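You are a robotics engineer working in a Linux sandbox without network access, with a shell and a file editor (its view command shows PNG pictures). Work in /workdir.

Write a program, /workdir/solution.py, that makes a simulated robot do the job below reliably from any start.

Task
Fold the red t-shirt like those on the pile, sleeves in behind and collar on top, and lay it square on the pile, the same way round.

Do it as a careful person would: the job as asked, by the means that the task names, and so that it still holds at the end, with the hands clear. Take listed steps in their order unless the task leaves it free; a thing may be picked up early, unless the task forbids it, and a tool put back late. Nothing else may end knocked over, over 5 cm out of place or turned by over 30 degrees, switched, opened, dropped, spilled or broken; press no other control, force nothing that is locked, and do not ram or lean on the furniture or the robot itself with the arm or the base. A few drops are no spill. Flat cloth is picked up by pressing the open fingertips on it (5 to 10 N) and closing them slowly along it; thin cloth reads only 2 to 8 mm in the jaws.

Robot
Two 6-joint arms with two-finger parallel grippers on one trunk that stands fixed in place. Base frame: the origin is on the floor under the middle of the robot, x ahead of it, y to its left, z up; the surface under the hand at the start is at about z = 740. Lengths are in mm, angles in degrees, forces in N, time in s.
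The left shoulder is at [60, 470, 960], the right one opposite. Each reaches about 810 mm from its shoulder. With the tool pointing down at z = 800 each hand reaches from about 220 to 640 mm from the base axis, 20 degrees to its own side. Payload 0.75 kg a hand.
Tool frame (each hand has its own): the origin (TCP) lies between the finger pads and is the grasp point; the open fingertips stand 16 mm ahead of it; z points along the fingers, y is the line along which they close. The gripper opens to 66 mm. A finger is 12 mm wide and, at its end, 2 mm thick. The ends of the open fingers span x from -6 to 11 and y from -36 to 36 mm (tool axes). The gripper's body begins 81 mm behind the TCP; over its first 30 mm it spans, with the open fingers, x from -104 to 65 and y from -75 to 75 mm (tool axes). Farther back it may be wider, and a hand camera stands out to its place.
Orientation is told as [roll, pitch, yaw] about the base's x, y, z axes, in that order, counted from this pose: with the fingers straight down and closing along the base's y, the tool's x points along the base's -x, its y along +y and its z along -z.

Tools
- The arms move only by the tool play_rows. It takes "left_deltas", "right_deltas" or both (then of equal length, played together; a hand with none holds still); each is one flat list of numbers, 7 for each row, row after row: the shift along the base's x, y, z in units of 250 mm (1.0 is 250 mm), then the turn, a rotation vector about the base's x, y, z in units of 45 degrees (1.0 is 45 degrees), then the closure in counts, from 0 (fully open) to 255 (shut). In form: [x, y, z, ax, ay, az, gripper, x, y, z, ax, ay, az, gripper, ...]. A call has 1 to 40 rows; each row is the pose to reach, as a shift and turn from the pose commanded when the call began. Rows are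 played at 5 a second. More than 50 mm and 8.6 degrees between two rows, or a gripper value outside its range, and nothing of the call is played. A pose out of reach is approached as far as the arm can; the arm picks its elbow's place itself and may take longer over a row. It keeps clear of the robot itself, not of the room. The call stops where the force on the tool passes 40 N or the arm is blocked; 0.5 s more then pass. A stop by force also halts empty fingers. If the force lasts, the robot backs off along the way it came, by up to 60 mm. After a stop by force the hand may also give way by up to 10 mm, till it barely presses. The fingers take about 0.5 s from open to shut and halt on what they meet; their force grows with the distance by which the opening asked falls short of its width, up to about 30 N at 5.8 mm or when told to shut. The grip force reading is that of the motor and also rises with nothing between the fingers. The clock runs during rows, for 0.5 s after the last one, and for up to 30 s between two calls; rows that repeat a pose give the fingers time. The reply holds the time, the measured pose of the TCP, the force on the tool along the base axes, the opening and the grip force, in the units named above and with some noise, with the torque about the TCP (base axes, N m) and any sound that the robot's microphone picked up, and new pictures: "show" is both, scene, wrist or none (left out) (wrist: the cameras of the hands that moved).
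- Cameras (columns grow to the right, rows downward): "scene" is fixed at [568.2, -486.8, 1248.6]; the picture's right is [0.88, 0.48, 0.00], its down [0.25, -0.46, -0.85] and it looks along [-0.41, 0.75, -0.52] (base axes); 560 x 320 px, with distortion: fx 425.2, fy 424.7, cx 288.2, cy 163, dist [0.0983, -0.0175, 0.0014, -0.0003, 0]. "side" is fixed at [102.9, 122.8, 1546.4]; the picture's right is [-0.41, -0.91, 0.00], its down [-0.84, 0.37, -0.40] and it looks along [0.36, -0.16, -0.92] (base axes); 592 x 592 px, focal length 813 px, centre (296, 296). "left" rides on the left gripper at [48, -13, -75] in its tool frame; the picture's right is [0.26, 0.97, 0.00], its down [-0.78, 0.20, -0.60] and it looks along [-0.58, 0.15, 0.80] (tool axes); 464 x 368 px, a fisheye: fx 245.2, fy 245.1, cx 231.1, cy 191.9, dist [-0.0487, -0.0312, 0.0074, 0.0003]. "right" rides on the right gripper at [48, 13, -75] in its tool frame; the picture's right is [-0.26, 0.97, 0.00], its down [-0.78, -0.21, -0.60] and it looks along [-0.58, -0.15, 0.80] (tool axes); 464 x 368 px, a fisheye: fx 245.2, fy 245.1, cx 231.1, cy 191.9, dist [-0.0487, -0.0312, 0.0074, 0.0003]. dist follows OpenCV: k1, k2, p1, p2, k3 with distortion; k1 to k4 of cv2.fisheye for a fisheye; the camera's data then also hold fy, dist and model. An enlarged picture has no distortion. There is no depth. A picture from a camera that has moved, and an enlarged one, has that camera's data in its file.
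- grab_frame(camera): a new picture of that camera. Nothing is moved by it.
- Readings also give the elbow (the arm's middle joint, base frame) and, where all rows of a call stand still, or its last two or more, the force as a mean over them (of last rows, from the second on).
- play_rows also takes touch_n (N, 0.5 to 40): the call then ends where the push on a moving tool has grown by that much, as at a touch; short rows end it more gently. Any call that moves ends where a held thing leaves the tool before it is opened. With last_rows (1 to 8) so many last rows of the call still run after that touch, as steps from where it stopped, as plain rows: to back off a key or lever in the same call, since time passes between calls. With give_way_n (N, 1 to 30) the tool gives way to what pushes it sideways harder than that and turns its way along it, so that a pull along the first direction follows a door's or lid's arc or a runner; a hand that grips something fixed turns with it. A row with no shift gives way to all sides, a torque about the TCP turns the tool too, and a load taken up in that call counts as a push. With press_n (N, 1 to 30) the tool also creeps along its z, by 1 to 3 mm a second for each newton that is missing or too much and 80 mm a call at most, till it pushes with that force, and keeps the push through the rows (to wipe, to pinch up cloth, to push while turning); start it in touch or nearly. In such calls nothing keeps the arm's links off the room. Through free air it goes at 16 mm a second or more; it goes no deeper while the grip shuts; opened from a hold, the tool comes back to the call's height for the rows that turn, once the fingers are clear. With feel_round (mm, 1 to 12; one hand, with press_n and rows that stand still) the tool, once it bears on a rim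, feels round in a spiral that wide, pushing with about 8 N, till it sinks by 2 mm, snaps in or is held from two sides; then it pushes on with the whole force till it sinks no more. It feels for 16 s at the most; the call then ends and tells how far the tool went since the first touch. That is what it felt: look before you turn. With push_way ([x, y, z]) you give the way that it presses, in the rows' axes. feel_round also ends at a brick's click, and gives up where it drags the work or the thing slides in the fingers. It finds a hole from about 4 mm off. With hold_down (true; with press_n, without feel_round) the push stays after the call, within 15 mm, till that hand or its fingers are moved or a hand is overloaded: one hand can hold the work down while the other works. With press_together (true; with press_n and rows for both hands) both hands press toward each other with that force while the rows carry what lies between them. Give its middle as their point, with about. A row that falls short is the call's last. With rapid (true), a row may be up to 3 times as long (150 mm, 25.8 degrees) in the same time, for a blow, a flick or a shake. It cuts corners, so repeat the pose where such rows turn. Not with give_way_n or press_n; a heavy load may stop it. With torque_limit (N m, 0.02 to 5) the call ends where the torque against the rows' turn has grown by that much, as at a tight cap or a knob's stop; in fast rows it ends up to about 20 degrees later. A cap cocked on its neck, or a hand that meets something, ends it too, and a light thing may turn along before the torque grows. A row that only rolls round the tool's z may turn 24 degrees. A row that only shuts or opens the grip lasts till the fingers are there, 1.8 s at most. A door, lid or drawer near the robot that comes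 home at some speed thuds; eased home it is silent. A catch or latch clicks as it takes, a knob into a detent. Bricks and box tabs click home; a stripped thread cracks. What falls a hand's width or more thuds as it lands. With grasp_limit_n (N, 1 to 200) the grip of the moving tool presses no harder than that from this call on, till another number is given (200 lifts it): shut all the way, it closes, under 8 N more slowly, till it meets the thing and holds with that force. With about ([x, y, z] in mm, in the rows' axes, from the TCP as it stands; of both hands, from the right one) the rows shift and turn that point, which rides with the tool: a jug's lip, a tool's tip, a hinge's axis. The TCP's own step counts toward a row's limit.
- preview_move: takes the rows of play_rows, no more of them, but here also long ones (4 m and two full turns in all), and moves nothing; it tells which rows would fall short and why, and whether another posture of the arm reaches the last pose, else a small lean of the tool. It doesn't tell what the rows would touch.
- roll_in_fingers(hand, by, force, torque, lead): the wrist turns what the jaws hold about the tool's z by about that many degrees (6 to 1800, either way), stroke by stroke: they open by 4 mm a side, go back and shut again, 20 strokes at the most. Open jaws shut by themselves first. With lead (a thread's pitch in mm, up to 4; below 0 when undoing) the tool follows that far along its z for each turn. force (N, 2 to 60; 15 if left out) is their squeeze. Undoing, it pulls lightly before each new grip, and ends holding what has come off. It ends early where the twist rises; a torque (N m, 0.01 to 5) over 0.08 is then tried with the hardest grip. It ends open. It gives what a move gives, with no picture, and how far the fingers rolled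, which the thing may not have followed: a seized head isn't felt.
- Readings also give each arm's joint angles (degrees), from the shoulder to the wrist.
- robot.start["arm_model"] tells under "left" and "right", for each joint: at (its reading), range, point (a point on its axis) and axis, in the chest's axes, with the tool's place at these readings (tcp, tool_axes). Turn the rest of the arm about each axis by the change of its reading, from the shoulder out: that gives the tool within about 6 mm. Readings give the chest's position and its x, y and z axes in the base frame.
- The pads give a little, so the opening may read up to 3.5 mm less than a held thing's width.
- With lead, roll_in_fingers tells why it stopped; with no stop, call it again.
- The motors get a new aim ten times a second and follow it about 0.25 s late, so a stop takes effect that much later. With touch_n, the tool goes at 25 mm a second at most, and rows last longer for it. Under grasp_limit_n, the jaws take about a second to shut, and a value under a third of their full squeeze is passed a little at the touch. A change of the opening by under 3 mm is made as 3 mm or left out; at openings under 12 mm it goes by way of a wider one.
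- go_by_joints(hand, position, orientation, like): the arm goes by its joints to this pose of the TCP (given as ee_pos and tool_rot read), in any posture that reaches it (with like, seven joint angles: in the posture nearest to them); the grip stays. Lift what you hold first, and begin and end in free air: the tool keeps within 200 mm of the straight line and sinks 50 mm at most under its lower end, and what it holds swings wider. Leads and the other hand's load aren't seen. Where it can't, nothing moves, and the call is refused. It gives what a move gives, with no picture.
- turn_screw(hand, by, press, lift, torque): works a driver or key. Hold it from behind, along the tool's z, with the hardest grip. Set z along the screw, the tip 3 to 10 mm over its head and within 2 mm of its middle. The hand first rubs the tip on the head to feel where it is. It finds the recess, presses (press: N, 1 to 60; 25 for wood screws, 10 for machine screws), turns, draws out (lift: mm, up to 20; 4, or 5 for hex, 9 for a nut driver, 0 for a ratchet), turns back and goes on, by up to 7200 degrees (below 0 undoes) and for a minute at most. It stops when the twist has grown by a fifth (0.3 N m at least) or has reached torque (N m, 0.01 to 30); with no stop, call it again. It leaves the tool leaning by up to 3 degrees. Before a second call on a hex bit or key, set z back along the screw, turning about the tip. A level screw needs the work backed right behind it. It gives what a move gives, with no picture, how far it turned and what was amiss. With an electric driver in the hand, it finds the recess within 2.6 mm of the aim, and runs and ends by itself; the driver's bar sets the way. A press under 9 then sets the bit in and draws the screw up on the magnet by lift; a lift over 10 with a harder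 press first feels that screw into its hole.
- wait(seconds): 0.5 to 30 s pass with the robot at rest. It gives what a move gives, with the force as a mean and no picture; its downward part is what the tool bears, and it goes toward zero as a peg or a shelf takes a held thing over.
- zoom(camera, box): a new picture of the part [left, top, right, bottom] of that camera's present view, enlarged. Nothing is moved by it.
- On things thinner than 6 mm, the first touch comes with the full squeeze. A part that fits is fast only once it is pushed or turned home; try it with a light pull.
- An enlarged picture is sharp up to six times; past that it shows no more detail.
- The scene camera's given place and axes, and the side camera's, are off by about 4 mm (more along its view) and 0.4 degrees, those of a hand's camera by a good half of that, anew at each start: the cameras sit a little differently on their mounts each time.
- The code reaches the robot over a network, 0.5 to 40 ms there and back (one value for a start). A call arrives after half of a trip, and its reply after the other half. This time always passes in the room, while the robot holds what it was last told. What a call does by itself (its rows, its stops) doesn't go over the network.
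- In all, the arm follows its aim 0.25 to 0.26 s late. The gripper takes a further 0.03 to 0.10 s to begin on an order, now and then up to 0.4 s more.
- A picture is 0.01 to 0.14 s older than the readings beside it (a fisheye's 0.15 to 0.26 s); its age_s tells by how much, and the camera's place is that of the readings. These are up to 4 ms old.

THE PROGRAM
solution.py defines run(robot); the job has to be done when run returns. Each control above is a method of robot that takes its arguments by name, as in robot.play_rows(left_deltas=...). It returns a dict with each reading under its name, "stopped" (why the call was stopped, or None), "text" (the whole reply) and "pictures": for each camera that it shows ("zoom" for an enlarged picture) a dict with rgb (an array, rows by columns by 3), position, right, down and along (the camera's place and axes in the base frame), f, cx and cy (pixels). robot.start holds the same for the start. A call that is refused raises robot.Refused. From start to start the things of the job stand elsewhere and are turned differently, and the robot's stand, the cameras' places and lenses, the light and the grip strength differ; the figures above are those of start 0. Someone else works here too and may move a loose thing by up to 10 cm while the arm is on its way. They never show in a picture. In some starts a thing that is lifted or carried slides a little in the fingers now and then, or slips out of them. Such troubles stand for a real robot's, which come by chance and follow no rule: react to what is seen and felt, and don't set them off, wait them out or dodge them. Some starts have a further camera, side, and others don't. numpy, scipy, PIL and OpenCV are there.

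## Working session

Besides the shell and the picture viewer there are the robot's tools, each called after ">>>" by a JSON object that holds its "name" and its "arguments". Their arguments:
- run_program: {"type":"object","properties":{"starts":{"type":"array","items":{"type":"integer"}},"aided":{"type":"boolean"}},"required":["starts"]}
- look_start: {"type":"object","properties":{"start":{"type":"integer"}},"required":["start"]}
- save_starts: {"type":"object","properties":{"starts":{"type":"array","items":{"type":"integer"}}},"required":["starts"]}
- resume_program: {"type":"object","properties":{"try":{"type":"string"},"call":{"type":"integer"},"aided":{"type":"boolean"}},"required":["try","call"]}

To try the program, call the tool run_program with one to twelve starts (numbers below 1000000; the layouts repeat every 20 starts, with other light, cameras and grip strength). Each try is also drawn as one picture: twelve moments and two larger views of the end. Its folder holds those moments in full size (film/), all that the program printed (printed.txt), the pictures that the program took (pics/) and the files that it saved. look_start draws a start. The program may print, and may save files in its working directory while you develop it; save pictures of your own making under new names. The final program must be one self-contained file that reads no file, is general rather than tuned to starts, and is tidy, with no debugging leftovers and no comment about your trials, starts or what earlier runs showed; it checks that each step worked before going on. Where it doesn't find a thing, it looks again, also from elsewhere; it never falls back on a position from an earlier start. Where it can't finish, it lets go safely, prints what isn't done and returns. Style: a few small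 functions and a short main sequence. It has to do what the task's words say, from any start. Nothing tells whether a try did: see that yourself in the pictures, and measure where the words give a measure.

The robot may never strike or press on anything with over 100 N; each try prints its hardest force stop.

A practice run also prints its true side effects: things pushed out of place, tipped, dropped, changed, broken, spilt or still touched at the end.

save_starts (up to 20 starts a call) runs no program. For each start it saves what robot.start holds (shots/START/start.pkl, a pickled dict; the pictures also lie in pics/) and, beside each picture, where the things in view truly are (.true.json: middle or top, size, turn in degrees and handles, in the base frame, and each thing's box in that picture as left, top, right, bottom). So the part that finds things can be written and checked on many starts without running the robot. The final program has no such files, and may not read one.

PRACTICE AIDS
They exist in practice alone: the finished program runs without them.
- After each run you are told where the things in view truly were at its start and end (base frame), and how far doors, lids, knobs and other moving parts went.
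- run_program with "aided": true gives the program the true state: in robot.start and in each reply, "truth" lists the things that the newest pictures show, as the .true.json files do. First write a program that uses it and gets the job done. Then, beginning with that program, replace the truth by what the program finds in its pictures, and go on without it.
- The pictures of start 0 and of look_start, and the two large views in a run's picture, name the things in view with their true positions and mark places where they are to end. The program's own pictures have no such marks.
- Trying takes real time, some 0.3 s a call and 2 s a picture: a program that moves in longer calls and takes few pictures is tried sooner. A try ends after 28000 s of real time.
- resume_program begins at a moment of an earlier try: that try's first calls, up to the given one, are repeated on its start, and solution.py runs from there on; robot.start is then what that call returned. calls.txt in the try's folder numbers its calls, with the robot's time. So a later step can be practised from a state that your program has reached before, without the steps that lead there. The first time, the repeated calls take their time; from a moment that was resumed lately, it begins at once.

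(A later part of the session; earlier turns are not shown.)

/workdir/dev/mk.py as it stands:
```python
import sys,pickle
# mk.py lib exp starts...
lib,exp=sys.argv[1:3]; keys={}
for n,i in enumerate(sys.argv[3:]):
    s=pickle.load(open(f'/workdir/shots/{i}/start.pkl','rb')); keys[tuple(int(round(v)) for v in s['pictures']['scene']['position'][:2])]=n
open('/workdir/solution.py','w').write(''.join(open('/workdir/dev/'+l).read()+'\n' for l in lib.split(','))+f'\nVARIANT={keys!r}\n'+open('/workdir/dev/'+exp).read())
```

```bash
cd /workdir; S="2 4 8 10 18 9 15 12 79 7 3 31"; python3 dev/mk.py a_base.py,b_act.py,c_dev.py e10.py $S; cd dev; for s in $S; do python3 mock.py $s; grep -E "^(ABORT|Trace|.*Error)" /tmp/mock/log.txt | cut -c1-170; done; grep -E "^(shift|spin|tow|pile)" /tmp/mock/log.txt | cut -c1-200
```

```text
2 time 113 calls 96 pile [ 305. -353.    1.]
LIMIT pinch 502 right [552. -44. 745.] ([1], array([  27.,   69.,    0.,   65.,  103.,   51., -155.]), 0)
LIMIT pinch 505 right [550. -44. 744.] ([1], array([  28.,   69.,    0.,   66.,  104.,   51., -155.]), 0)
4 time 120 calls 97 pile [ 390. -422.  -27.]
8 time 113 calls 96 pile [ 355. -356.   -8.]
10 time 118 calls 96 pile [ 383. -409.  -30.]
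18 time 112 calls 96 pile [ 307. -377.    1.]
9 time 113 calls 96 pile [ 342. -442.   16.]
LIMIT pinch 502 right [552. -43. 745.] ([1], array([  28.,   69.,    0.,   65.,  103.,   51., -154.]), 0)
LIMIT pinch 505 right [550. -44. 744.] ([1], array([  28.,   69.,    0.,   66.,  104.,   51., -155.]), 0)
15 time 120 calls 96 pile [ 449. -423.   -5.]
CRASH
79 time 99 calls 81 pile [ 374. -435.  -18.]
Traceback (most recent call last):
AssertionError
LIMIT pinch 502 right [552. -43. 745.] ([1], array([  28.,   69.,    0.,   65.,  104.,   51., -154.]), 0)
LIMIT pinch 505 right [550. -43. 744.] ([1], array([  28.,   69.,    0.,   66.,  104.,   51., -155.]), 0)
7 time 120 calls 97 pile [ 404. -438.  -18.]
CRASH
3 time 101 calls 80 pile [ 430. -405.    3.]
Traceback (most recent call last):
AssertionError
31 time 113 calls 96 pile [ 404. -440.   27.]
shift right [2.4 3.2] lean [-2.  -3.5]
shift left [2.6 3.7] lean [ 0. -4.]
shift left [ 3.3 -0.2] lean [-2.   3.5]
shift right [ 3.3 -0.1] lean [-0.  4.]
shift left [4.3 0.8] lean [-18.9  30.2]
shift right [4.3 1.6] lean [-19.1 -30.4]
pile [ 411.2 -437.3   27.6] [249.  200.4   8.9] 0.95
pile [ 409.6 -435.6   27.3] [252.5 202.   10.5] 0.94
spin [351.7  -2.8 179.9] [430.  -20.   98.3] [ 70.8 -61.4] 48.98454968100128
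shift right [0.9 0. ] lean [ 8.1 -9. ]
tow [426.9 -21.   95.2] [ 409.6 -435.6   27.3] [-84.1 -53.4] [-20.7 -21.  -21.6 -22.5 -23.6 -24.7 -25.4 -25.3] [[ 487.8  505.1  507.4  493.9  464.1  418.1  357.3]Traceback (most recent call last):
  File "/workdir/dev/mock.py", line 65, in <module>
    pl=max((t for t in rb.start['truth'] if t['name'].startswith('folded')),key=lambda t:t['centre'][2]); PILE=np.array([*pl['centre'][:2],pl['yaw']+90])
ValueError: max() iterable argument is empty
```

```bash
cd /workdir/dev; sed -i "s/^pl=max((t for t in rb.start\['truth'\] if t\['name'\].startswith('folded')),key=lambda t:t\['centre'\]\[2\])/pl=max((t for t in rb.start['truth'] if t['name'].startswith('folded')),key=lambda t:t['centre'][2],default=dict(centre=[450,-480,792],yaw=-90))/" mock.py; python3 mock.py 79;  tail -22 /tmp/mock/log.txt | cut -c1-170; python3 mock.py 3;  tail -18 /tmp/mock/log.txt | head -8 | cut -c1-170
```

```text
CRASH
79 time 99 calls 81 pile [ 374. -435.  -18.]
  pinch:502 t=96.9/4 r aim=[554.6 -32.8 740.   99.1  18.9 -42.3] lag=[0. 0. 0.] F=[0, 0, 7] gap=57.976470588235294
  pinch:505 t=98.6/4 r aim=[546.2 -34.1 735.2  99.1  18.9 -42.3] lag=[0. 0. 0.] F=[0, 0, 7] gap=5.5
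Traceback (most recent call last):
  File "solution.py", line 740, in run
    tow(arms,packet,pile)
    ~~~^^^^^^^^^^^^^^^^^^
  File "solution.py", line 639, in tow
    lever = pinch(arms, packet, {h: grip}, packet.z, 4)[0][h]
            ~~~~~^^^^^^^^^^^^^^^^^^^^^^^^^^^^^^^^^^^^^^
  File "solution.py", line 506, in pinch
    arms.move({h: [to(at(mid[h] + shut[h], 10), gap=0, rows=2)] for h in todo})
    ~~~~~~~~~^^^^^^^^^^^^^^^^^^^^^^^^^^^^^^^^^^^^^^^^^^^^^^^^^^^^^^^^^^^^^^^^^^
  File "solution.py", line 699, in move
    ok=_move(s,paths); l=s.reading; fr=sys._getframe(1)
  File "solution.py", line 176, in move
    self.reading = self.robot.play_rows(**{h + '_deltas': self.deltas(h, part[h]) for h in part})
                   ~~~~~~~~~~~~~~~~~~~~^^^^^^^^^^^^^^^^^^^^^^^^^^^^^^^^^^^^^^^^^^^^^^^^^^^^^^^^^^
  File "/workdir/dev/mock.py", line 44, in play_rows
    p=p0+row[:3]*250; R=Rot.from_rotvec(np.radians(row[3:6]*45))*R0; assert np.degrees((R*Rp.inv()).magnitude())<8.6; Rp=R
                                                                            ^^^^^^^^^^^^^^^^^^^^^^^^^^^^^^^^^^^^^^^^
AssertionError

CRASH
3 time 101 calls 80 pile [ 430. -405.    3.]
    tow(arms,packet,pile)
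    ~~~^^^^^^^^^^^^^^^^^^
  File "solution.py", line 639, in tow
    lever = pinch(arms, packet, {h: grip}, packet.z, 4)[0][h]
            ~~~~~^^^^^^^^^^^^^^^^^^^^^^^^^^^^^^^^^^^^^^
  File "solution.py", line 502, in pinch
    must(arms.move({h: [to(mid[h] - arms.lag(h) * (1, 1, 0) - UP * P['depth'], rows=2)] for h in todo}), 'press')
         ~~~~~~~~~^^^^^^^^^^^^^^^^^^^^^^^^^^^^^^^^^^^^^^^^^^^^^^^^^^^^^^^^^^^^^^^^^^^^^^^^^^^^^^^^^^^^^
```

```bash
cd /workdir; ls; ls dev runs; cat dev/a_base.py
```

```text
dev
pics
runs
shots
solution.py
start0
dev:
a_base.py
act1.py
act2.py
at.py
b_act.py
c_dev.py
cam.py
e1.py
e10.py
e2.py
e3.py
e4.py
e5.py
e6.py
e7.py
e8.py
e9.py
lefts.py
lib0.py
lib1.py
m1.png
m2.png
m3.png
mix.py
mk.py
mock.py
montage.py
old_a11.py
old_b10.py
old_b11.py
old_b9.py
piles.py
see.py
sf.py
st1.py
st2.py
st3.py
st4.py
st5.py
stages.py
sv.py
t1.py
t2.py
t3.py
t4.py
t5.py
tc.py
tops.py
vis1.py

runs:
002_start19
004_start119
004_start19
004_start59
005_start1
005_start11
005_start119
005_start13
005_start139
005_start14
005_start17
005_start19
005_start24
005_start29
005_start39
005_start59
006_start1
006_start11
006_start119
006_start13
006_start139
006_start14
006_start17
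006_start19
006_start24
006_start29
006_start39
006_start59
007_start1
007_start11
007_start119
007_start13
007_start139
007_start14
007_start17
007_start19
007_start24
007_start29
007_start39
007_start59
008_start1
008_start11
008_start119
008_start13
008_start139
008_start14
008_start17
008_start19
008_start24
008_start29
008_start39
008_start59
009_start1
009_start11
009_start119
009_start13
009_start139
009_start14
009_start17
009_start19
009_start24
009_start29
009_start39
009_start59
010_start1
010_start11
010_start119
010_start13
010_start139
010_start14
010_start17
010_start19
010_start24
010_start29
010_start39
010_start59
011_start1
011_start11
011_start119
011_start13
011_start139
011_start14
011_start17
011_start19
011_start24
011_start29
011_start39
011_start59
012_start1
012_start11
012_start119
012_start13
012_start139
012_start14
012_start17
012_start19
012_start24
012_start29
012_start39
012_start59
import cv2
import numpy as np
from scipy.interpolate import CubicHermiteSpline
from scipy.optimize import least_squares
from scipy.spatial.transform import Rotation as Rot

HANDS = ('left', 'right')
SIDE = {'left': 1, 'right': -1}
OTHER = {'left': 'right', 'right': 'left'}
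TABLE, PILE_TOP = 741.0, 800.0
PLATFORM_X, PLATFORM_Z = 180.0, 832.0      # front edge of the robot's own stand
FINGERS_DOWN = Rot.from_matrix(np.diag([-1.0, 1.0, -1.0]))
KEEP = np.nan
UP = np.array([0.0, 0.0, 1.0])
TIP, WRIST, FOREARM = 16.0, 216.0, 292.0   # TCP to fingertips, fingertips to wrist, wrist to elbow

# Half the outline of a T-shirt, hem to neck: (along from the hem, across from the middle).
HALF_SHIRT = np.array([(0, 166), (265, 166), (247, 205), (343, 260), (407, 143),
                       (444, 50), (436, 29), (433, 0)], float)
# The same for a folded one, from its middle, and its length and width.
HALF_FOLDED = np.array([(-114.5, 84), (92, 94.5), (114.5, 48), (106, 28), (103, 0)])
FOLDED = np.array([229.0, 189.0])


class Trouble(Exception):
    """A step did not work."""


# ---------------------------------------------------------------- geometry

def vec(*values):
    return np.array(values, float)


def unit(v):
    return v / (np.linalg.norm(v) + 1e-9)


def at(xy, height=0.0):
    return vec(xy[0], xy[1], TABLE + height)


def turned(v, angle):
    c, s = np.cos(np.radians(angle)), np.sin(np.radians(angle))
    return np.asarray(v, float) @ np.array([[c, s], [-s, c]])


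def place(pose, points):
    """Points of a thing's own frame in the base frame; pose is (x, y, degrees)."""
    return turned(points, pose[2]) + pose[:2]


def heading(v):
    return np.degrees(np.arctan2(v[1], v[0]))


def joined(right, left):
    """A counter-clockwise outline from its two halves."""
    return np.r_[right * (1, -1), left[-2::-1]]


def wrapped(angle):
    return (angle + 180) % 360 - 180


# ---------------------------------------------------------------- arms

def shoulder(hand):
    return vec(60, 470 * SIDE[hand], 960)


def swing(hand, tip):
    """How the arm is swung about its upright axis to be at this place."""
    return Rot.from_euler('z', heading(tip - shoulder(hand)), degrees=True)


def fingers(rot):
    return (rot * FINGERS_DOWN).apply([0, 0, 1])


def leaning(lean):
    """The turn that tips the wrist along `lean`, by as many degrees as that is long."""
    return Rot.from_rotvec(np.radians(lean) @ np.array([[0, 1, 0], [-1, 0, 0]]))


def to(tip=(KEEP,) * 3, yaw=KEEP, lean=(KEEP,) * 2, gap=KEEP, rows=1):
    """A waypoint of a hand's fingertips, reached in `rows` rows or more."""
    return np.r_[tip, yaw, lean, gap, rows]


class Arms:
    """Both arms, driven by waypoints."""

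    def __init__(self, robot):
        self.robot = robot
        self.reading = robot.start
        self.fixed_cameras = [c for c in robot.start['pictures'] if c not in HANDS]
        self.skew = {h: Rot.identity() for h in HANDS}     # true turn of a tool against its reading
        self.aim, self.sent = {}, {}
        for hand in HANDS:
            self.start_afresh(hand, self.gap(hand))

    def start_afresh(self, hand, gap):
        yaw, pitch, roll = self.rot(hand).as_euler('zyx', degrees=True)
        self.aim[hand] = np.r_[self.tip(hand), yaw, pitch, -roll, gap]
        self.sent[hand] = self.tip(hand), self.rot(hand)

    def rot(self, hand):
        return Rot.from_euler('xyz', self.reading[hand + '_tool_rot'], degrees=True)

    def tip(self, hand):
        return vec(*self.reading[hand + '_ee_pos']) + TIP * fingers(self.rot(hand))

    def gap(self, hand):
        return self.reading[hand + '_finger_gap']

    def push(self, hand):
        return self.reading[hand + '_wrist_force'][2]

    def lag(self, hand):
        return self.tip(hand) - self.aim[hand][:3]

    def skew_at(self, hand, tip):
        return swing(hand, tip) * self.skew[hand] * swing(hand, tip).inv()

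    def reaching(self, hand, tip, lean, way):
        """`lean`, with as much added along `way` as the arm needs to get the fingertips to tip."""
        leans = lean + np.arange(0, 45, 0.25)[:, None] * way
        x, y, up = (tip - shoulder(hand) - WRIST * fingers(self.skew_at(hand, tip).inv() * leaning(leans))).T
        out = np.hypot(x, y)
        near = (out < 400) | (np.hypot(out, up) < 582) & ((up > 60) | (np.hypot(out - 299, up - 60) < FOREARM))
        return leans[np.argmax(near) if near.any() else -1]

    def posture(self, hand, aim):
        """Fingertips and turn of the tool for an aim, leaning clear of the stand and into reach."""
        tip, yaw, lean = aim[:3], aim[3], aim[4:6].copy()
        crowding = PLATFORM_X + 86 - tip[0] - max(tip[2] - TABLE - 25, 0)
        lean[0] = max(lean[0], 0.42 * crowding)
        lean = self.reaching(hand, tip, lean, unit((shoulder(hand) - tip)[:2]))
        return tip, self.skew_at(hand, tip).inv() * leaning(lean) * Rot.from_euler('z', yaw, degrees=True)

    def rows(self, paths):
        """For each hand, the aims of rows that are short enough and lead through its waypoints."""
        aims = {h: [self.aim[h]] for h in paths}
        for waypoints in zip(*paths.values()):
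            goals = {h: np.where(np.isnan(w[:7]), aims[h][-1], w[:7]) for h, w in zip(paths, waypoints)}
            count = int(np.ceil(max(w[7] for w in waypoints)))
            while True:
                steps = {h: np.linspace(aims[h][-1], goals[h], count + 1) for h in paths}
                poses = [[self.sent[h] if len(aims[h]) == 1 else self.posture(h, steps[h][0])]
                         + [self.posture(h, aim) for aim in steps[h][1:]] for h in paths]
                longest = max(max(np.linalg.norm(b[0] - a[0]) / 45, np.degrees((b[1] * a[1].inv()).magnitude()) / 8.3)
                              for row in poses for a, b in zip(row, row[1:]))
                if longest < 1 or count > 60:
                    break
                count = max(count + 1, int(count * longest))
            for h in paths:
                aims[h] += list(steps[h][1:])
        return {h: aims[h][1:] for h in paths}

    def deltas(self, hand, aims):
        tip0, rot0 = self.sent[hand]
        flat = []
        for aim in aims:
            tip, rot = self.posture(hand, aim)
            flat += ((tip - tip0 - TIP * (fingers(rot) - fingers(rot0))) / 250).tolist()
            flat += (np.degrees((rot * rot0.inv()).as_rotvec()) / 45).tolist()
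            flat.append(int(round(255 * (1 - np.clip(aim[6], 0, 66) / 66))))
        return flat

    def move(self, paths):
        """Plays the hands' waypoints together. False if the move was stopped or fell short."""
        rows = self.rows(paths)
        for first in range(0, len(next(iter(rows.values()))), 40):
            part = {h: rows[h][first:first + 40] for h in rows}
            self.reading = self.robot.play_rows(**{h + '_deltas': self.deltas(h, part[h]) for h in part})
            if self.reading['stopped'] or 'out of reach' in self.reading['text']:
                for h in part:
                    self.start_afresh(h, self.aim[h][6])
                return False
            for h in part:
                self.aim[h], self.sent[h] = part[h][-1], self.posture(h, part[h][-1])
        return True

    def picture(self, camera):
        pic = dict(self.robot.grab_frame(camera=camera)['pictures'][camera])
        if camera in HANDS:
            pic.update(hand=camera, tip=self.tip(camera))
            pic = moved_camera(pic, np.r_[0, 0, 0, self.skew_at(camera, pic['tip']).as_rotvec()])
        pic['map'] = cloth_map(pic['rgb'])
        return pic


# ---------------------------------------------------------------- seeing

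def cloth_map(rgb):
    """Per pixel: +1 on red cloth, -1 on the bare top, 0 on what is dark, such as the robot."""
    rgb = cv2.GaussianBlur(rgb.astype(np.float32), (0, 0), 0.7) + 4
    red = np.log(rgb) @ np.float32([1, -1.5, 0.5])
    lit = rgb[..., 0] > 0.42 * np.percentile(rgb[..., 0], 85)
    low, high = np.percentile(red[lit], [3, 97])
    for _ in range(6):
        split = low + np.clip((high - low) / 2, 0.13, 0.24)
        above = red[lit] > split
        low, high = np.median(red[lit][~above]), np.median(red[lit][above]) if above.any() else high
    return (np.clip((red - split) / (0.6 * (split - low)), -1, 1) * lit).astype(np.float32)


def moved_camera(pic, change):
    """The picture with its camera shifted by change[:3] and turned by change[3:]."""
    turn = Rot.from_rotvec(change[3:]).as_matrix()
    pivot = np.asarray(pic.get('tip', pic['position']), float)
    return {**pic, 'position': pivot + turn @ (pic['position'] - pivot) + change[:3],
            **{axis: turn @ pic[axis] for axis in ('right', 'down', 'along')}}


def camera_axes(pic):
    return np.array([pic['right'], pic['down'], pic['along']], float)


def pixels(pic, points):
    x, y, z = np.moveaxis((points - pic['position']) @ camera_axes(pic).T, -1, 0)
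    off_axis = np.hypot(x, y) + 1e-9
    angle = np.arctan2(off_axis, z)
    if pic.get('model') == 'fisheye':
        scale = angle * np.polyval([*pic['dist'][3::-1], 1], angle ** 2) / off_axis
        x, y, seen = x * scale, y * scale, angle < 1.05
    else:
        k1, k2, p1, p2, k3 = pic.get('dist', np.zeros(5))
        x, y, seen = x / np.maximum(z, 1), y / np.maximum(z, 1), angle < 0.85
        r2 = x * x + y * y
        scale = np.polyval([k3, k2, k1, 1], r2)
        x, y = (x * scale + 2 * p1 * x * y + p2 * (r2 + 2 * x * x),
                y * scale + 2 * p2 * x * y + p1 * (r2 + 2 * y * y))
    cx, _, cz = pic['position']
    over_stand = points[..., 0] + (cx - points[..., 0]) * (PLATFORM_Z - points[..., 2]) / (cz - points[..., 2])
    seen &= (over_stand > PLATFORM_X + 4) | (cx > PLATFORM_X)
    u, v = pic['f'] * x + pic['cx'] - 0.5, pic.get('fy', pic['f']) * y + pic['cy'] - 0.5
    return np.where(seen, u, -9).astype(np.float32), v.astype(np.float32)


def cloth_at(pic, xy, z):
    """The cloth map at a 2-D array of places at height z; 0 where the camera doesn't see."""
    points = np.dstack([xy, np.broadcast_to(z, xy.shape[:2])])
    return cv2.remap(pic['map'], *pixels(pic, points), cv2.INTER_LINEAR)


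def rim(polygon, counts=None, spacing=12.0):
    """Points along a counter-clockwise polygon, their outward normals and their number per side."""
    sides = np.roll(polygon, -1, 0) - polygon
    lengths = np.linalg.norm(sides, axis=1)
    if counts is None:
        counts = np.maximum(np.round(lengths / spacing).astype(int) - 1, 0)
    side = np.repeat(np.arange(len(polygon)), counts)
    share = np.concatenate([np.arange(1, n + 1) / (n + 1) for n in counts])
    normals = sides[:, ::-1] * (1, -1) / lengths[:, None]
    return polygon[side] + sides[side] * share[:, None], normals[side], counts


def edge_offsets(pic, points, normals, z, span):
    """How far out along each normal the nearest edge of cloth lies; nan where none is seen."""
    steps = np.arange(-span - 8, span + 8.5)
    value = cloth_at(pic, points[:, None] + normals[:, None] * steps[:, None], z)
    mean = cv2.blur(value, (7, 1))
    here, beyond = value[:, 8:-8], value[:, 9:-7]
    edge = (mean[:, 3:-13] > 0.6) & (mean[:, 13:-3] < -0.6) & (here >= 0) & (beyond < 0)
    nearest = np.argmin(np.where(edge, abs(steps[8:-8]), np.inf), axis=1)
    offsets = steps[8:-8] + here / np.maximum(here - beyond, 1e-6)
    return np.where(edge.any(1), offsets[np.arange(len(points)), nearest], np.nan)


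def fit(outline, guess, spread, pics, z, spans=(40, 16, 8)):
    """Fits outline(parameters) to the edges in the pictures, with each camera free to sit a
    little off. Gives the parameters, the pictures set right and the share of the rim seen."""
    n, counts = len(guess), rim(outline(guess))[2]
    prior = np.r_[guess, np.zeros(6 * len(pics))]
    scale = np.concatenate([spread] + [[4, 4, 4, .04, .04, .04] if 'hand' in pic else [3, 3, 3, .006, .006, .006]
                                       for pic in pics])

    def unpack(free):
        values = prior + free * scale
        return values[:n], [moved_camera(pic, c) for pic, c in zip(pics, values[n:].reshape(-1, 6))]

    def misses(free, sightings, noise):
        values, views = unpack(free)
        points, normals, _ = rim(outline(values), counts)
        out = [free]
        for view, (seen, rays) in zip(views, sightings):
            rays, eye = rays @ camera_axes(view), view['position']
            hits = eye[:2] + rays[:, :2] * (z - eye[2]) / rays[:, 2:]
            miss = np.sum((hits - points[seen]) * normals[seen], axis=1) / noise
            out.append(0.5 * miss / (1 + miss ** 2) ** 0.25)
        return np.concatenate(out)

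    free = np.zeros(len(prior))
    for span in spans:
        values, views = unpack(free)
        points, normals, _ = rim(outline(values), counts)
        sightings = []
        for view in views:
            offsets = edge_offsets(view, points, normals, z, span)
            seen = np.isfinite(offsets)
            hits = np.c_[(points + normals * offsets[:, None])[seen], np.full(seen.sum(), z)]
            sightings.append((seen, (hits - view['position']) @ camera_axes(view).T))
        free = least_squares(misses, free, args=(sightings, span / 8), max_nfev=15).x
    return (*unpack(free), np.any([seen for seen, _ in sightings], axis=0).mean())


def rough_pose(shape, pics, z, box, angles):
    """The pose in box (x0, x1, y0, y1) at which the polygon `shape` best covers red cloth."""
    cell, half = 6.0, 55
    xs, ys = (np.arange(lo - half * cell, hi + half * cell, cell) for lo, hi in (box[:2], box[2:]))
    grid = np.dstack(np.meshgrid(xs, ys))
    top = np.clip(sum(cloth_at(pic, grid, z) for pic in pics), -1, 1)
    middle = (shape.min(0) + shape.max(0)) / 2
    best = (-np.inf, None)
    for angle in angles:
        inside = np.zeros((2 * half + 1,) * 2, np.float32)
        cv2.fillPoly(inside, [np.int32(np.round(turned(shape - middle, angle) / cell + half))], 1)
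        scores = cv2.matchTemplate(top, 2 * inside - cv2.dilate(inside, np.ones((11, 11))), cv2.TM_CCORR)
        _, score, _, (i, j) = cv2.minMaxLoc(scores)
        if score > best[0]:
            best = (score, vec(*(grid[j + half, i + half] - turned(middle, angle)), angle))
    return best[1]


def near_shift(pic, polygon, point, z):
    """How far the outline lies, around this point of it, from where it is thought to be."""
    points, normals, _ = rim(polygon, spacing=4)
    near = np.linalg.norm(points - point, axis=1) < 70
    points, normals, change = points[near], normals[near], np.zeros(3)
    arm = points - point
    effect = np.c_[normals, (arm[:, 0] * normals[:, 1] - arm[:, 1] * normals[:, 0]) / 100]
    for span in (25, 10):
        expected = effect @ change
        offsets = expected + edge_offsets(pic, points + normals * expected[:, None], normals, z, span)
        seen = np.isfinite(offsets)
        if seen.sum() < 5:
            return None
        weight = 1 / (1 + (np.linalg.norm(arm, axis=1) / 25) ** 2)[seen]
        change = least_squares(lambda c: np.r_[(effect[seen] @ c - offsets[seen]) * weight, c / 15],
                               change, loss='soft_l1').x
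    return change[:2]
```

```bash
cd /workdir; cat dev/b_act.py
```

```text
# ---------------------------------------------------------------- the things

def folded_corner(across):
    """Where a side's crease meets the shoulder, which the fold draws down a little."""
    return vec(np.interp(across, HALF_SHIRT[5:2:-1, 1], HALF_SHIRT[5:2:-1, 0]) - 9, across)


class Shirt:
    """The shirt's pose and, for each folded side, its half width at the hem and at the shoulder."""

    def __init__(self):
        self.pose = vec(200, 0, 0)
        self.sides = {}

    def shape(self, sides=None):
        halves = {h: HALF_SHIRT for h in HANDS}
        for h, (near, far) in (sides or self.sides).items():
            halves[h] = np.array([(0, near), folded_corner(far), *HALF_SHIRT[5:]])
        return joined(halves['right'], halves['left'])

    def outline(self):
        return place(self.pose, self.shape())

    def locate(self, pics):
        def sides(values):
            return dict(zip(self.sides, values[3:].reshape(-1, 2)))

        z = TABLE + 1 + 1.5 * len(self.sides)
        pose = rough_pose(self.shape(), pics, z, (280, 620, -220, 220), self.pose[2] + np.arange(-40, 41, 5))
        values, views, seen = fit(lambda v: place(v, self.shape(sides(v))),
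                                  np.concatenate([pose, *self.sides.values()]),
                                  np.r_[25, 25, 5, [20, 20] * len(self.sides)], pics, z)
        self.pose, self.sides = values[:3], sides(values)
        return views, seen


class Packet:
    """A folded shirt: the pose of its middle, heading for the collar, its size and its height."""

    def __init__(self, pose, z, leeway):
        self.pose, self.size, self.z, self.leeway = pose, vec(*FOLDED, 0), z, leeway

    @staticmethod
    def shape(size):
        half = HALF_FOLDED * size[:2] / FOLDED
        half[0, 1] += size[2]
        return joined(half, half)

    def outline(self):
        return place(self.pose, self.shape(self.size))

    def locate(self, pics):
        (x, y, angle), (far, turn) = self.pose, self.leeway
        pose = rough_pose(self.shape(self.size), pics, self.z, (x - far, x + far, y - far, y + far),
                          angle + np.arange(-turn, turn + 1, 5))
        values, views, seen = fit(lambda v: place(v, self.shape(v[3:])), np.r_[pose, self.size],
                                  vec(25, 25, 5, 15, 15, 8), pics, self.z, (24, 12, 8))
        self.pose, self.size = values[:3], values[3:]
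        return views, seen


def survey(arms, thing):
    arms.move({h: [to((300, 200 * SIDE[h], 1010), 0, (0, 0), 66), to(rows=2)] for h in HANDS})
    pics = [arms.picture(c) for c in (*HANDS, *arms.fixed_cameras)]
    views, seen = thing.locate(pics)
    if isinstance(thing, Shirt):
        for pic, view in zip(pics[:2], views):
            frame = swing(pic['hand'], pic['tip'])
            change = Rot.from_matrix(camera_axes(view).T @ camera_axes(pic))
            arms.skew[pic['hand']] = frame.inv() * change * frame * arms.skew[pic['hand']]
    note('survey', thing.pose, getattr(thing, 'sides', None), getattr(thing, 'size', None), 'seen', round(seen, 2), [np.degrees(s.as_rotvec()) for s in arms.skew.values()])
    truth(arms, 'red')
    if seen < 0.3:
        raise Trouble('shirt not found')


def look_down(arms, xy):
    arms.move({'right': [to(at(xy + vec(70, 0), 260), 0, (22, 0), 66), to(rows=2)]})
    return arms.picture('right')


def find_pile(arms):
    pile = Packet(vec(400, -430, 0), PILE_TOP - 11, (170, 45))
    pics = [look_down(arms, pile.pose[:2])]
    views, seen = pile.locate(pics)
    note('pile', pile.pose, pile.size, round(seen, 2))
    pile.leeway = (40, 10)
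    for spot, height in (((-60, -60), 50), ((0, 0), 120)):
        arms.move({'right': [to(vec(*place(pile.pose, spot), PILE_TOP + height), pile.pose[2], (0, 0), 66), to(rows=2)]})
        pics.append(arms.picture('right'))
    views, seen = pile.locate(pics)
    note('pile', pile.pose, pile.size, round(seen, 2))
    truth(arms, 'folded')
    return pile


# ---------------------------------------------------------------- handling cloth

def must(done, what):
    if not done:
        raise Trouble(what)


def bear_down(arms, hands, force):
    """Lowers those of the hands that don't yet press with this force."""
    for _ in range(2):
        light = [h for h in hands if arms.push(h) < force]
        if light:
            must(arms.move({h: [to(arms.aim[h][:3] - UP * min(force + 3 - arms.push(h), 8), rows=2)] for h in light}), 'press')


def slide(arms, thing, pose, spots, taut=2, depth=3):
    """Presses shut fingertips on the spots (hand: place on the thing, yaw) and slides it to pose."""
    middle = np.mean([spot for spot, _ in spots.values()], axis=0)
    start, end = place(thing.pose, middle), place(pose, middle)
    end = end + 9 * unit(end - start)
    turn = pose[2] - thing.pose[2]

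    def waypoint(h, t, height, rows=1):
        spot, yaw = spots[h]
        spot = spot - middle + unit(spot - middle) * taut * min(1, 6 * t)
        return to(at(start + (end - start) * t + turned(spot, thing.pose[2] + turn * t), height), yaw + turn * t, (0, 0), 0, rows)

    steps = np.linspace(0, 1, int(max(np.linalg.norm(end - start) / 16, abs(turn) / P['spin'], 2)) + 1)
    must(arms.move({h: [waypoint(h, 0, 110), waypoint(h, 0, 20, 3), waypoint(h, 0, -depth, 2), to()]
                    + [waypoint(h, t, -depth) for t in steps[1:]] + [to(), waypoint(h, 1, 110, 3)] for h in spots}), 'slide')
    thing.pose = pose


def pinch(arms, thing, grips, z=TABLE + 1, thickness=1):
    """grips: hand -> dict(edge, inward, yaw, lean, gap, bite, tilt, stay). Gives where each hand's cloth lay."""
    held, shifts = {}, {}
    for attempt in range(3):
        todo = {h: g for h, g in grips.items() if h not in held}
        edge = {h: place(thing.pose, g['edge']) for h, g in todo.items()}
        inward = {h: turned(g['inward'], thing.pose[2]) for h, g in todo.items()}
        tilt = {h: g['tilt'] + (0, 3, -3)[attempt] for h, g in todo.items()}
        half = {h: min(g['gap'] + 6 * attempt, 66) / 2 for h, g in todo.items()}
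        across = {h: half[h] * np.cos(np.radians(tilt[h])) for h in todo}
        rise = {h: half[h] * np.sin(np.radians(tilt[h])) for h in todo}
        bite = {h: g['bite'] + 4 * attempt for h, g in todo.items()}
        mid = {h: at(edge[h] + inward[h] * (bite[h] - across[h]), rise[h]) for h in todo}
        lean = {}
        for h, g in todo.items():
            along = turned(inward[h], 90)
            along *= np.sign(along @ (shoulder(h) - mid[h])[:2])
            lean[h] = arms.reaching(h, mid[h] - UP * 12 - np.r_[along * 6, 0], g['lean'] - inward[h] * tilt[h], along)
        must(arms.move({h: [to(mid[h] + UP * (60 if attempt else 110), g['yaw'] + thing.pose[2], lean[h], 2 * half[h]), to(mid[h] + UP * 36, rows=2), to(rows=2)] for h, g in todo.items()}), 'reach for pinch')
        for h in todo:
            shift = near_shift(arms.picture(h), thing.outline(), edge[h], z)
            note('shift', h, shift, 'lean', lean[h])
            shifts[h] = vec(0, 0) if shift is None else shift
            mid[h] += np.r_[shifts[h], 0]
        aim = {h: mid[h] - arms.lag(h) * (1, 1, 0) for h in todo}
        must(arms.move({h: [to(aim[h] + UP * 32), to(aim[h] + UP * 16, rows=2)] for h in todo}), 'lower')
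        must(arms.move({h: [to(mid[h] - arms.lag(h) * (1, 1, 0) - UP * P['depth'], rows=2)] for h in todo}), 'press')
        bear_down(arms, todo, 6)
        shut = {h: vec(*(inward[h] * across[h] * g['stay']), -0.8 * rise[h]) for h, g in todo.items()}
        arms.move({h: [to(arms.aim[h][:3] + shut[h], gap=0, rows=5), to()] for h in todo})
        arms.move({h: [to(at(mid[h] + shut[h], 10), gap=0, rows=2)] for h in todo})
        for h, g in todo.items():
            note('pinch', h, attempt, arms.gap(h), {k: g[k] for k in ('gap', 'bite', 'tilt', 'stay')})
            if arms.gap(h) > (thickness if attempt < 2 else 1):
                held[h] = g['edge'] + g['inward'] * bite[h]
            elif arms.gap(h) > 1:
                out = at(mid[h] + shut[h] - np.r_[inward[h] * 25, 0], 20)
                arms.move({h: [to(gap=22), to(out, rows=3)]})
        if len(held) == len(grips):
            return held, shifts
    raise Trouble('pinch')


def mirrored(point, a, b):
    along = unit(b - a)
    return 2 * (a + along * ((point - a) @ along)) - point


def fold(arms, shirt, grips, crease, pose, z=TABLE + 1):
    """Pinches two edge points, draws the shirt to pose and lays them over across the crease."""
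    held, shifts = pinch(arms, shirt, grips, z)
    pull, over, clear = {}, {}, {}
    for h, g in grips.items():
        a, b = place(pose, held[h]), place(pose, mirrored(held[h], *crease))
        way = unit(b - a)
        radius = np.linalg.norm(b - a) / 2
        wide = g.get('wide', 0) * turned((0, SIDE[h]), pose[2])
        a, b = a + wide + shifts[h], b + way * g['beyond'] + wide + shifts[h] * g['keep']
        yaw0 = g['yaw'] + pose[2]
        twist = 2 * wrapped(heading(way) - heading(turned(g['inward'], pose[2]))) * g.get('twist', 1)
        rows = max(np.linalg.norm(at(a) - arms.aim[h][:3]) / 20, 2)
        pull[h] = [to(at(a, g['carry']), yaw0, g['lean'], 0, rows)]
        over[h] = []
        for t in np.linspace(0, 1, g.get('n', 14) + 1)[1:]:
            tip = at(a + (b - a) * t, radius * g['arc'] * (1 - abs(2 * t - 1) ** g.get('pow', 1.5)) + g['carry'] * (1 - t) + g['land'] * t)
            over[h].append(to(tip, yaw0 + twist * t, g['lean'] + (way * g['follow'] + vec(0, SIDE[h] * g.get('out', 0))) * t))
        outward = -turned(g['inward'], pose[2]); outward = outward - 2 * way * (outward @ way)
        out = b + outward * g['sweep']
        clear[h] = [to(gap=22), to(at(out, g['land'] + 10), rows=3), to(at(out if g['follow'] or 'n' in g else b, 120), lean=g['lean'], rows=3)]
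    must(arms.move(pull), 'pull')
    must(min(arms.gap(h) for h in grips) > 1, 'lost in pull')
    snap(arms, 'side') if 0 else None
    if 'n' in g:
        cut = int(g['n'] * 0.68)
        must(arms.move({h: p[:cut] for h, p in over.items()}), 'over')
        snap(arms, 'scene')
        over = {h: p[cut:] for h, p in over.items()}
    must(arms.move(over), 'over')
    note('landed', [arms.gap(h) for h in grips])
    must(arms.move(clear), 'clear')
    shirt.pose = pose


def fold_side(arms, shirt, hand, width, grip_pose, work_pose):
    s, other = SIDE[hand], OTHER[hand]
    if hand == 'right':
        spots = {'left': (vec(*P['spot1'][0]), 0), 'right': (vec(*P['spot1'][1]), 0)} if P['spot1'][0][0] > 200 else {'left': (vec(*P['spot1'][0]), 0), 'right': (vec(*P['spot1'][1]), 0)}
    else:
        spots = {'right': (vec(*P['spot2']), 0), 'left': (vec(70, -8), 0)}
    slide(arms, shirt, grip_pose, spots)
    survey(arms, shirt)
    cuff = HALF_SHIRT[2:4] * (1, s)
    along = unit(cuff[1] - cuff[0])
    common = dict(lean=vec(0, 0), gap=P['gap'], bite=P['bite'], tilt=P['tilt'], stay=P['stay'], carry=14, keep=P['keep'])
    grips = {hand: dict(common, edge=cuff[0] + P['s'] * (cuff[1] - cuff[0]), inward=turned(along, -90 * s), yaw=heading(along),
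                        arc=P['arc1'], land=P['land1'] + 5 * len(shirt.sides), follow=0, beyond=P['b1'], sweep=25),
             other: dict(common, edge=vec(26, s * HALF_SHIRT[0, 1]), inward=vec(0, -s), yaw=0,
                         arc=P['arc2'], land=P['land2'], follow=P['follow'], beyond=P['b2'], sweep=P['sweep2'], gap=P['gap2'], bite=P['bite2'])}
    fold(arms, shirt, grips, (vec(0, s * width[0]), vec(425, s * width[1])), work_pose)
    shirt.sides[hand] = vec(*width)
    survey(arms, shirt)


def fold_collar(arms, shirt):
    grips = {}
    for h in HANDS:
        s = SIDE[h]
        grips[h] = dict(edge=folded_corner(shirt.sides[h][1]) * (1, s), inward=turned((-1, 0), s * P['ka']), yaw=s * (90 + P['ka']), keep=P['kkeep'],
                        lean=vec(0, P['klean'] * s), gap=P['kgap'], bite=P['kbite'], tilt=P['ktilt'], stay=P['kstay'], carry=18,
                        arc=P['karc'], pow=P['kpow'], land=P['kland'], follow=0, out=P['kout'], beyond=P['kb'], sweep=P['ksweep'], n=22, wide=P['kwide'], twist=P['ktwist'])
    pose = vec(P['kx'], shirt.pose[1], 0)
    fold(arms, shirt, grips, (vec(216, 0), vec(216, 1)), pose, TABLE + 3)
    packet = Packet(vec(*place(pose, (108, 0)), 180), TABLE + 6, (70, 25))
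    survey(arms, packet)
    return packet


def turn_round(arms, packet, pose):
    """Turns the packet clockwise to pose, pressing on opposite corners."""
    stages = int(np.ceil((packet.pose[2] - pose[2]) / 128))
    for left in range(stages, 0, -1):
        goal = vec(*pose[:2], packet.pose[2] + (pose[2] - packet.pose[2]) / left)
        halfway = (packet.pose[2] + goal[2]) / 2
        corner = min(np.array([(-1, -1), (1, -1), (1, 1), (-1, 1)]) * (packet.size[:2] / 2 - P['inset']) - (6, 0), key=lambda c: abs(wrapped(heading(c) + halfway - 85)))
        yaw = wrapped(heading(corner) + packet.pose[2] - 90)
        note('spin', packet.pose, goal, corner, yaw)
        slide(arms, packet, goal - (0, 0, P['extra']), {'left': (corner, yaw), 'right': (-corner - (12, 0), yaw)}, P['ttaut'], P['tdepth'])
        survey(arms, packet)


def trail(start, end, lever, count=36):
    """The way of a held point `lever` of a packet that trails behind it from pose start to pose end."""
    ahead = unit(lever)
    wheel = -ahead * (3700 / np.linalg.norm(lever) + P['wheel'])
    a, b = place(start, wheel), place(end, wheel)
    turn = np.radians(end[2] - start[2])
    bend = np.linalg.norm(b - a) / np.cos(turn / 4) ** 2
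    curve = CubicHermiteSpline((0, 1), (a, b), (turned(ahead, start[2]) * bend, turned(ahead, end[2]) * bend))
    t = np.linspace(0, 1, count + 1)
    angles = np.degrees(np.unwrap(np.radians([heading(v) for v in curve(t, 1)])))
    angles += start[2] - angles[0]
    return np.array([place(vec(*p, angle), lever - wheel) for p, angle in zip(curve(t), angles)]), angles


def tow_grip(packet):
    edge, inward = packet.shape(packet.size)[0], unit(vec(1, 1))
    return dict(edge=edge, inward=inward, yaw=heading(inward) - 90, lean=vec(0, 0), gap=P['cgap'], bite=P['cbite'], tilt=P['ctilt'], stay=P['cstay'])


def tow_start(packet, pile):
    grip = tow_grip(packet)
    lever = grip['edge'] + grip['inward'] * grip['bite']
    wheel = -unit(lever) * (3700 / np.linalg.norm(lever) + P['wheel'])
    pose = vec(*P['from'], 60)
    for _ in range(4):
        pose[2] = 2 * (heading(place(pile.pose, wheel) - place(pose, wheel)) - heading(lever)) - pile.pose[2]
    pose[2] = np.clip(pose[2], P['least'], 150)
    return pose


def tow(arms, packet, pile):
    h = 'right'
    grip = tow_grip(packet)
    lever = pinch(arms, packet, {h: grip}, packet.z, 4)[0][h]
    arms.move({'left': [to((330, 120, 1020), -90, (0, 15), 66)]})
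    snap(arms, 'left', h)
    start = packet.pose
    path, angles = trail(start, vec(*place(pile.pose, unit(lever) * P['cb']), pile.pose[2]), lever)
    strain = [wrapped(heading(d) - a - heading(lever)) for d, a in zip(np.diff(path, axis=0), angles)]
    note('tow', start, pile.pose, lever, np.array(strain[::5]), path[::6].T)
    gone = np.r_[0, np.cumsum(np.linalg.norm(np.diff(path, axis=0), axis=1))]
    off = np.max(abs(turned(path - pile.pose[:2], -pile.pose[2])) - FOLDED / 2, axis=1)
    low = PILE_TOP - TABLE + P['cland']
    entry = gone[np.argmax(off < 15)]
    rest = gone[-1] - entry
    heights = np.interp(gone, (0, max(entry - 130, 1), max(entry - 10, 2), entry + rest * P['cpeak'], gone[-1]), (12, 16, P['ch0'], P['ch'], low))
    points = [to(at(q, z), grip['yaw'] + a, turned(unit(lever), a) * P['clean'] * min(1, g / 150), 0, P['crows']) for q, a, z, g in zip(path, angles, heights, gone)]
    first = np.argmax(gone > entry - 60)
    cuts = [1, first, *np.linspace(first, len(points), 3)[1:].astype(int)]
    for k, (i, j) in enumerate(zip(cuts, cuts[1:])):
        paths = {h: points[i:j]}
        if k == 0:
            paths['left'] = [to()] * (j - i - 1) + [to((330, -20, 1020), -90, (0, 25))]
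        must(arms.move(paths), 'tow')
        snap(arms, 'left')
        truth(arms, 'both')
    snap(arms, h)
    way = np.r_[-turned(grip['inward'], pile.pose[2]), 0]
    tip = points[-1][:3]
    must(arms.move({h: [to(gap=30), to(tip + way * 34 + UP * 4, rows=4), to(tip + way * 40 + UP * 110, lean=(0, 0), rows=3)]}), 'release')
    look_down(arms, pile.pose[:2])
    snap(arms, 'left')
    truth(arms, 'both')
```

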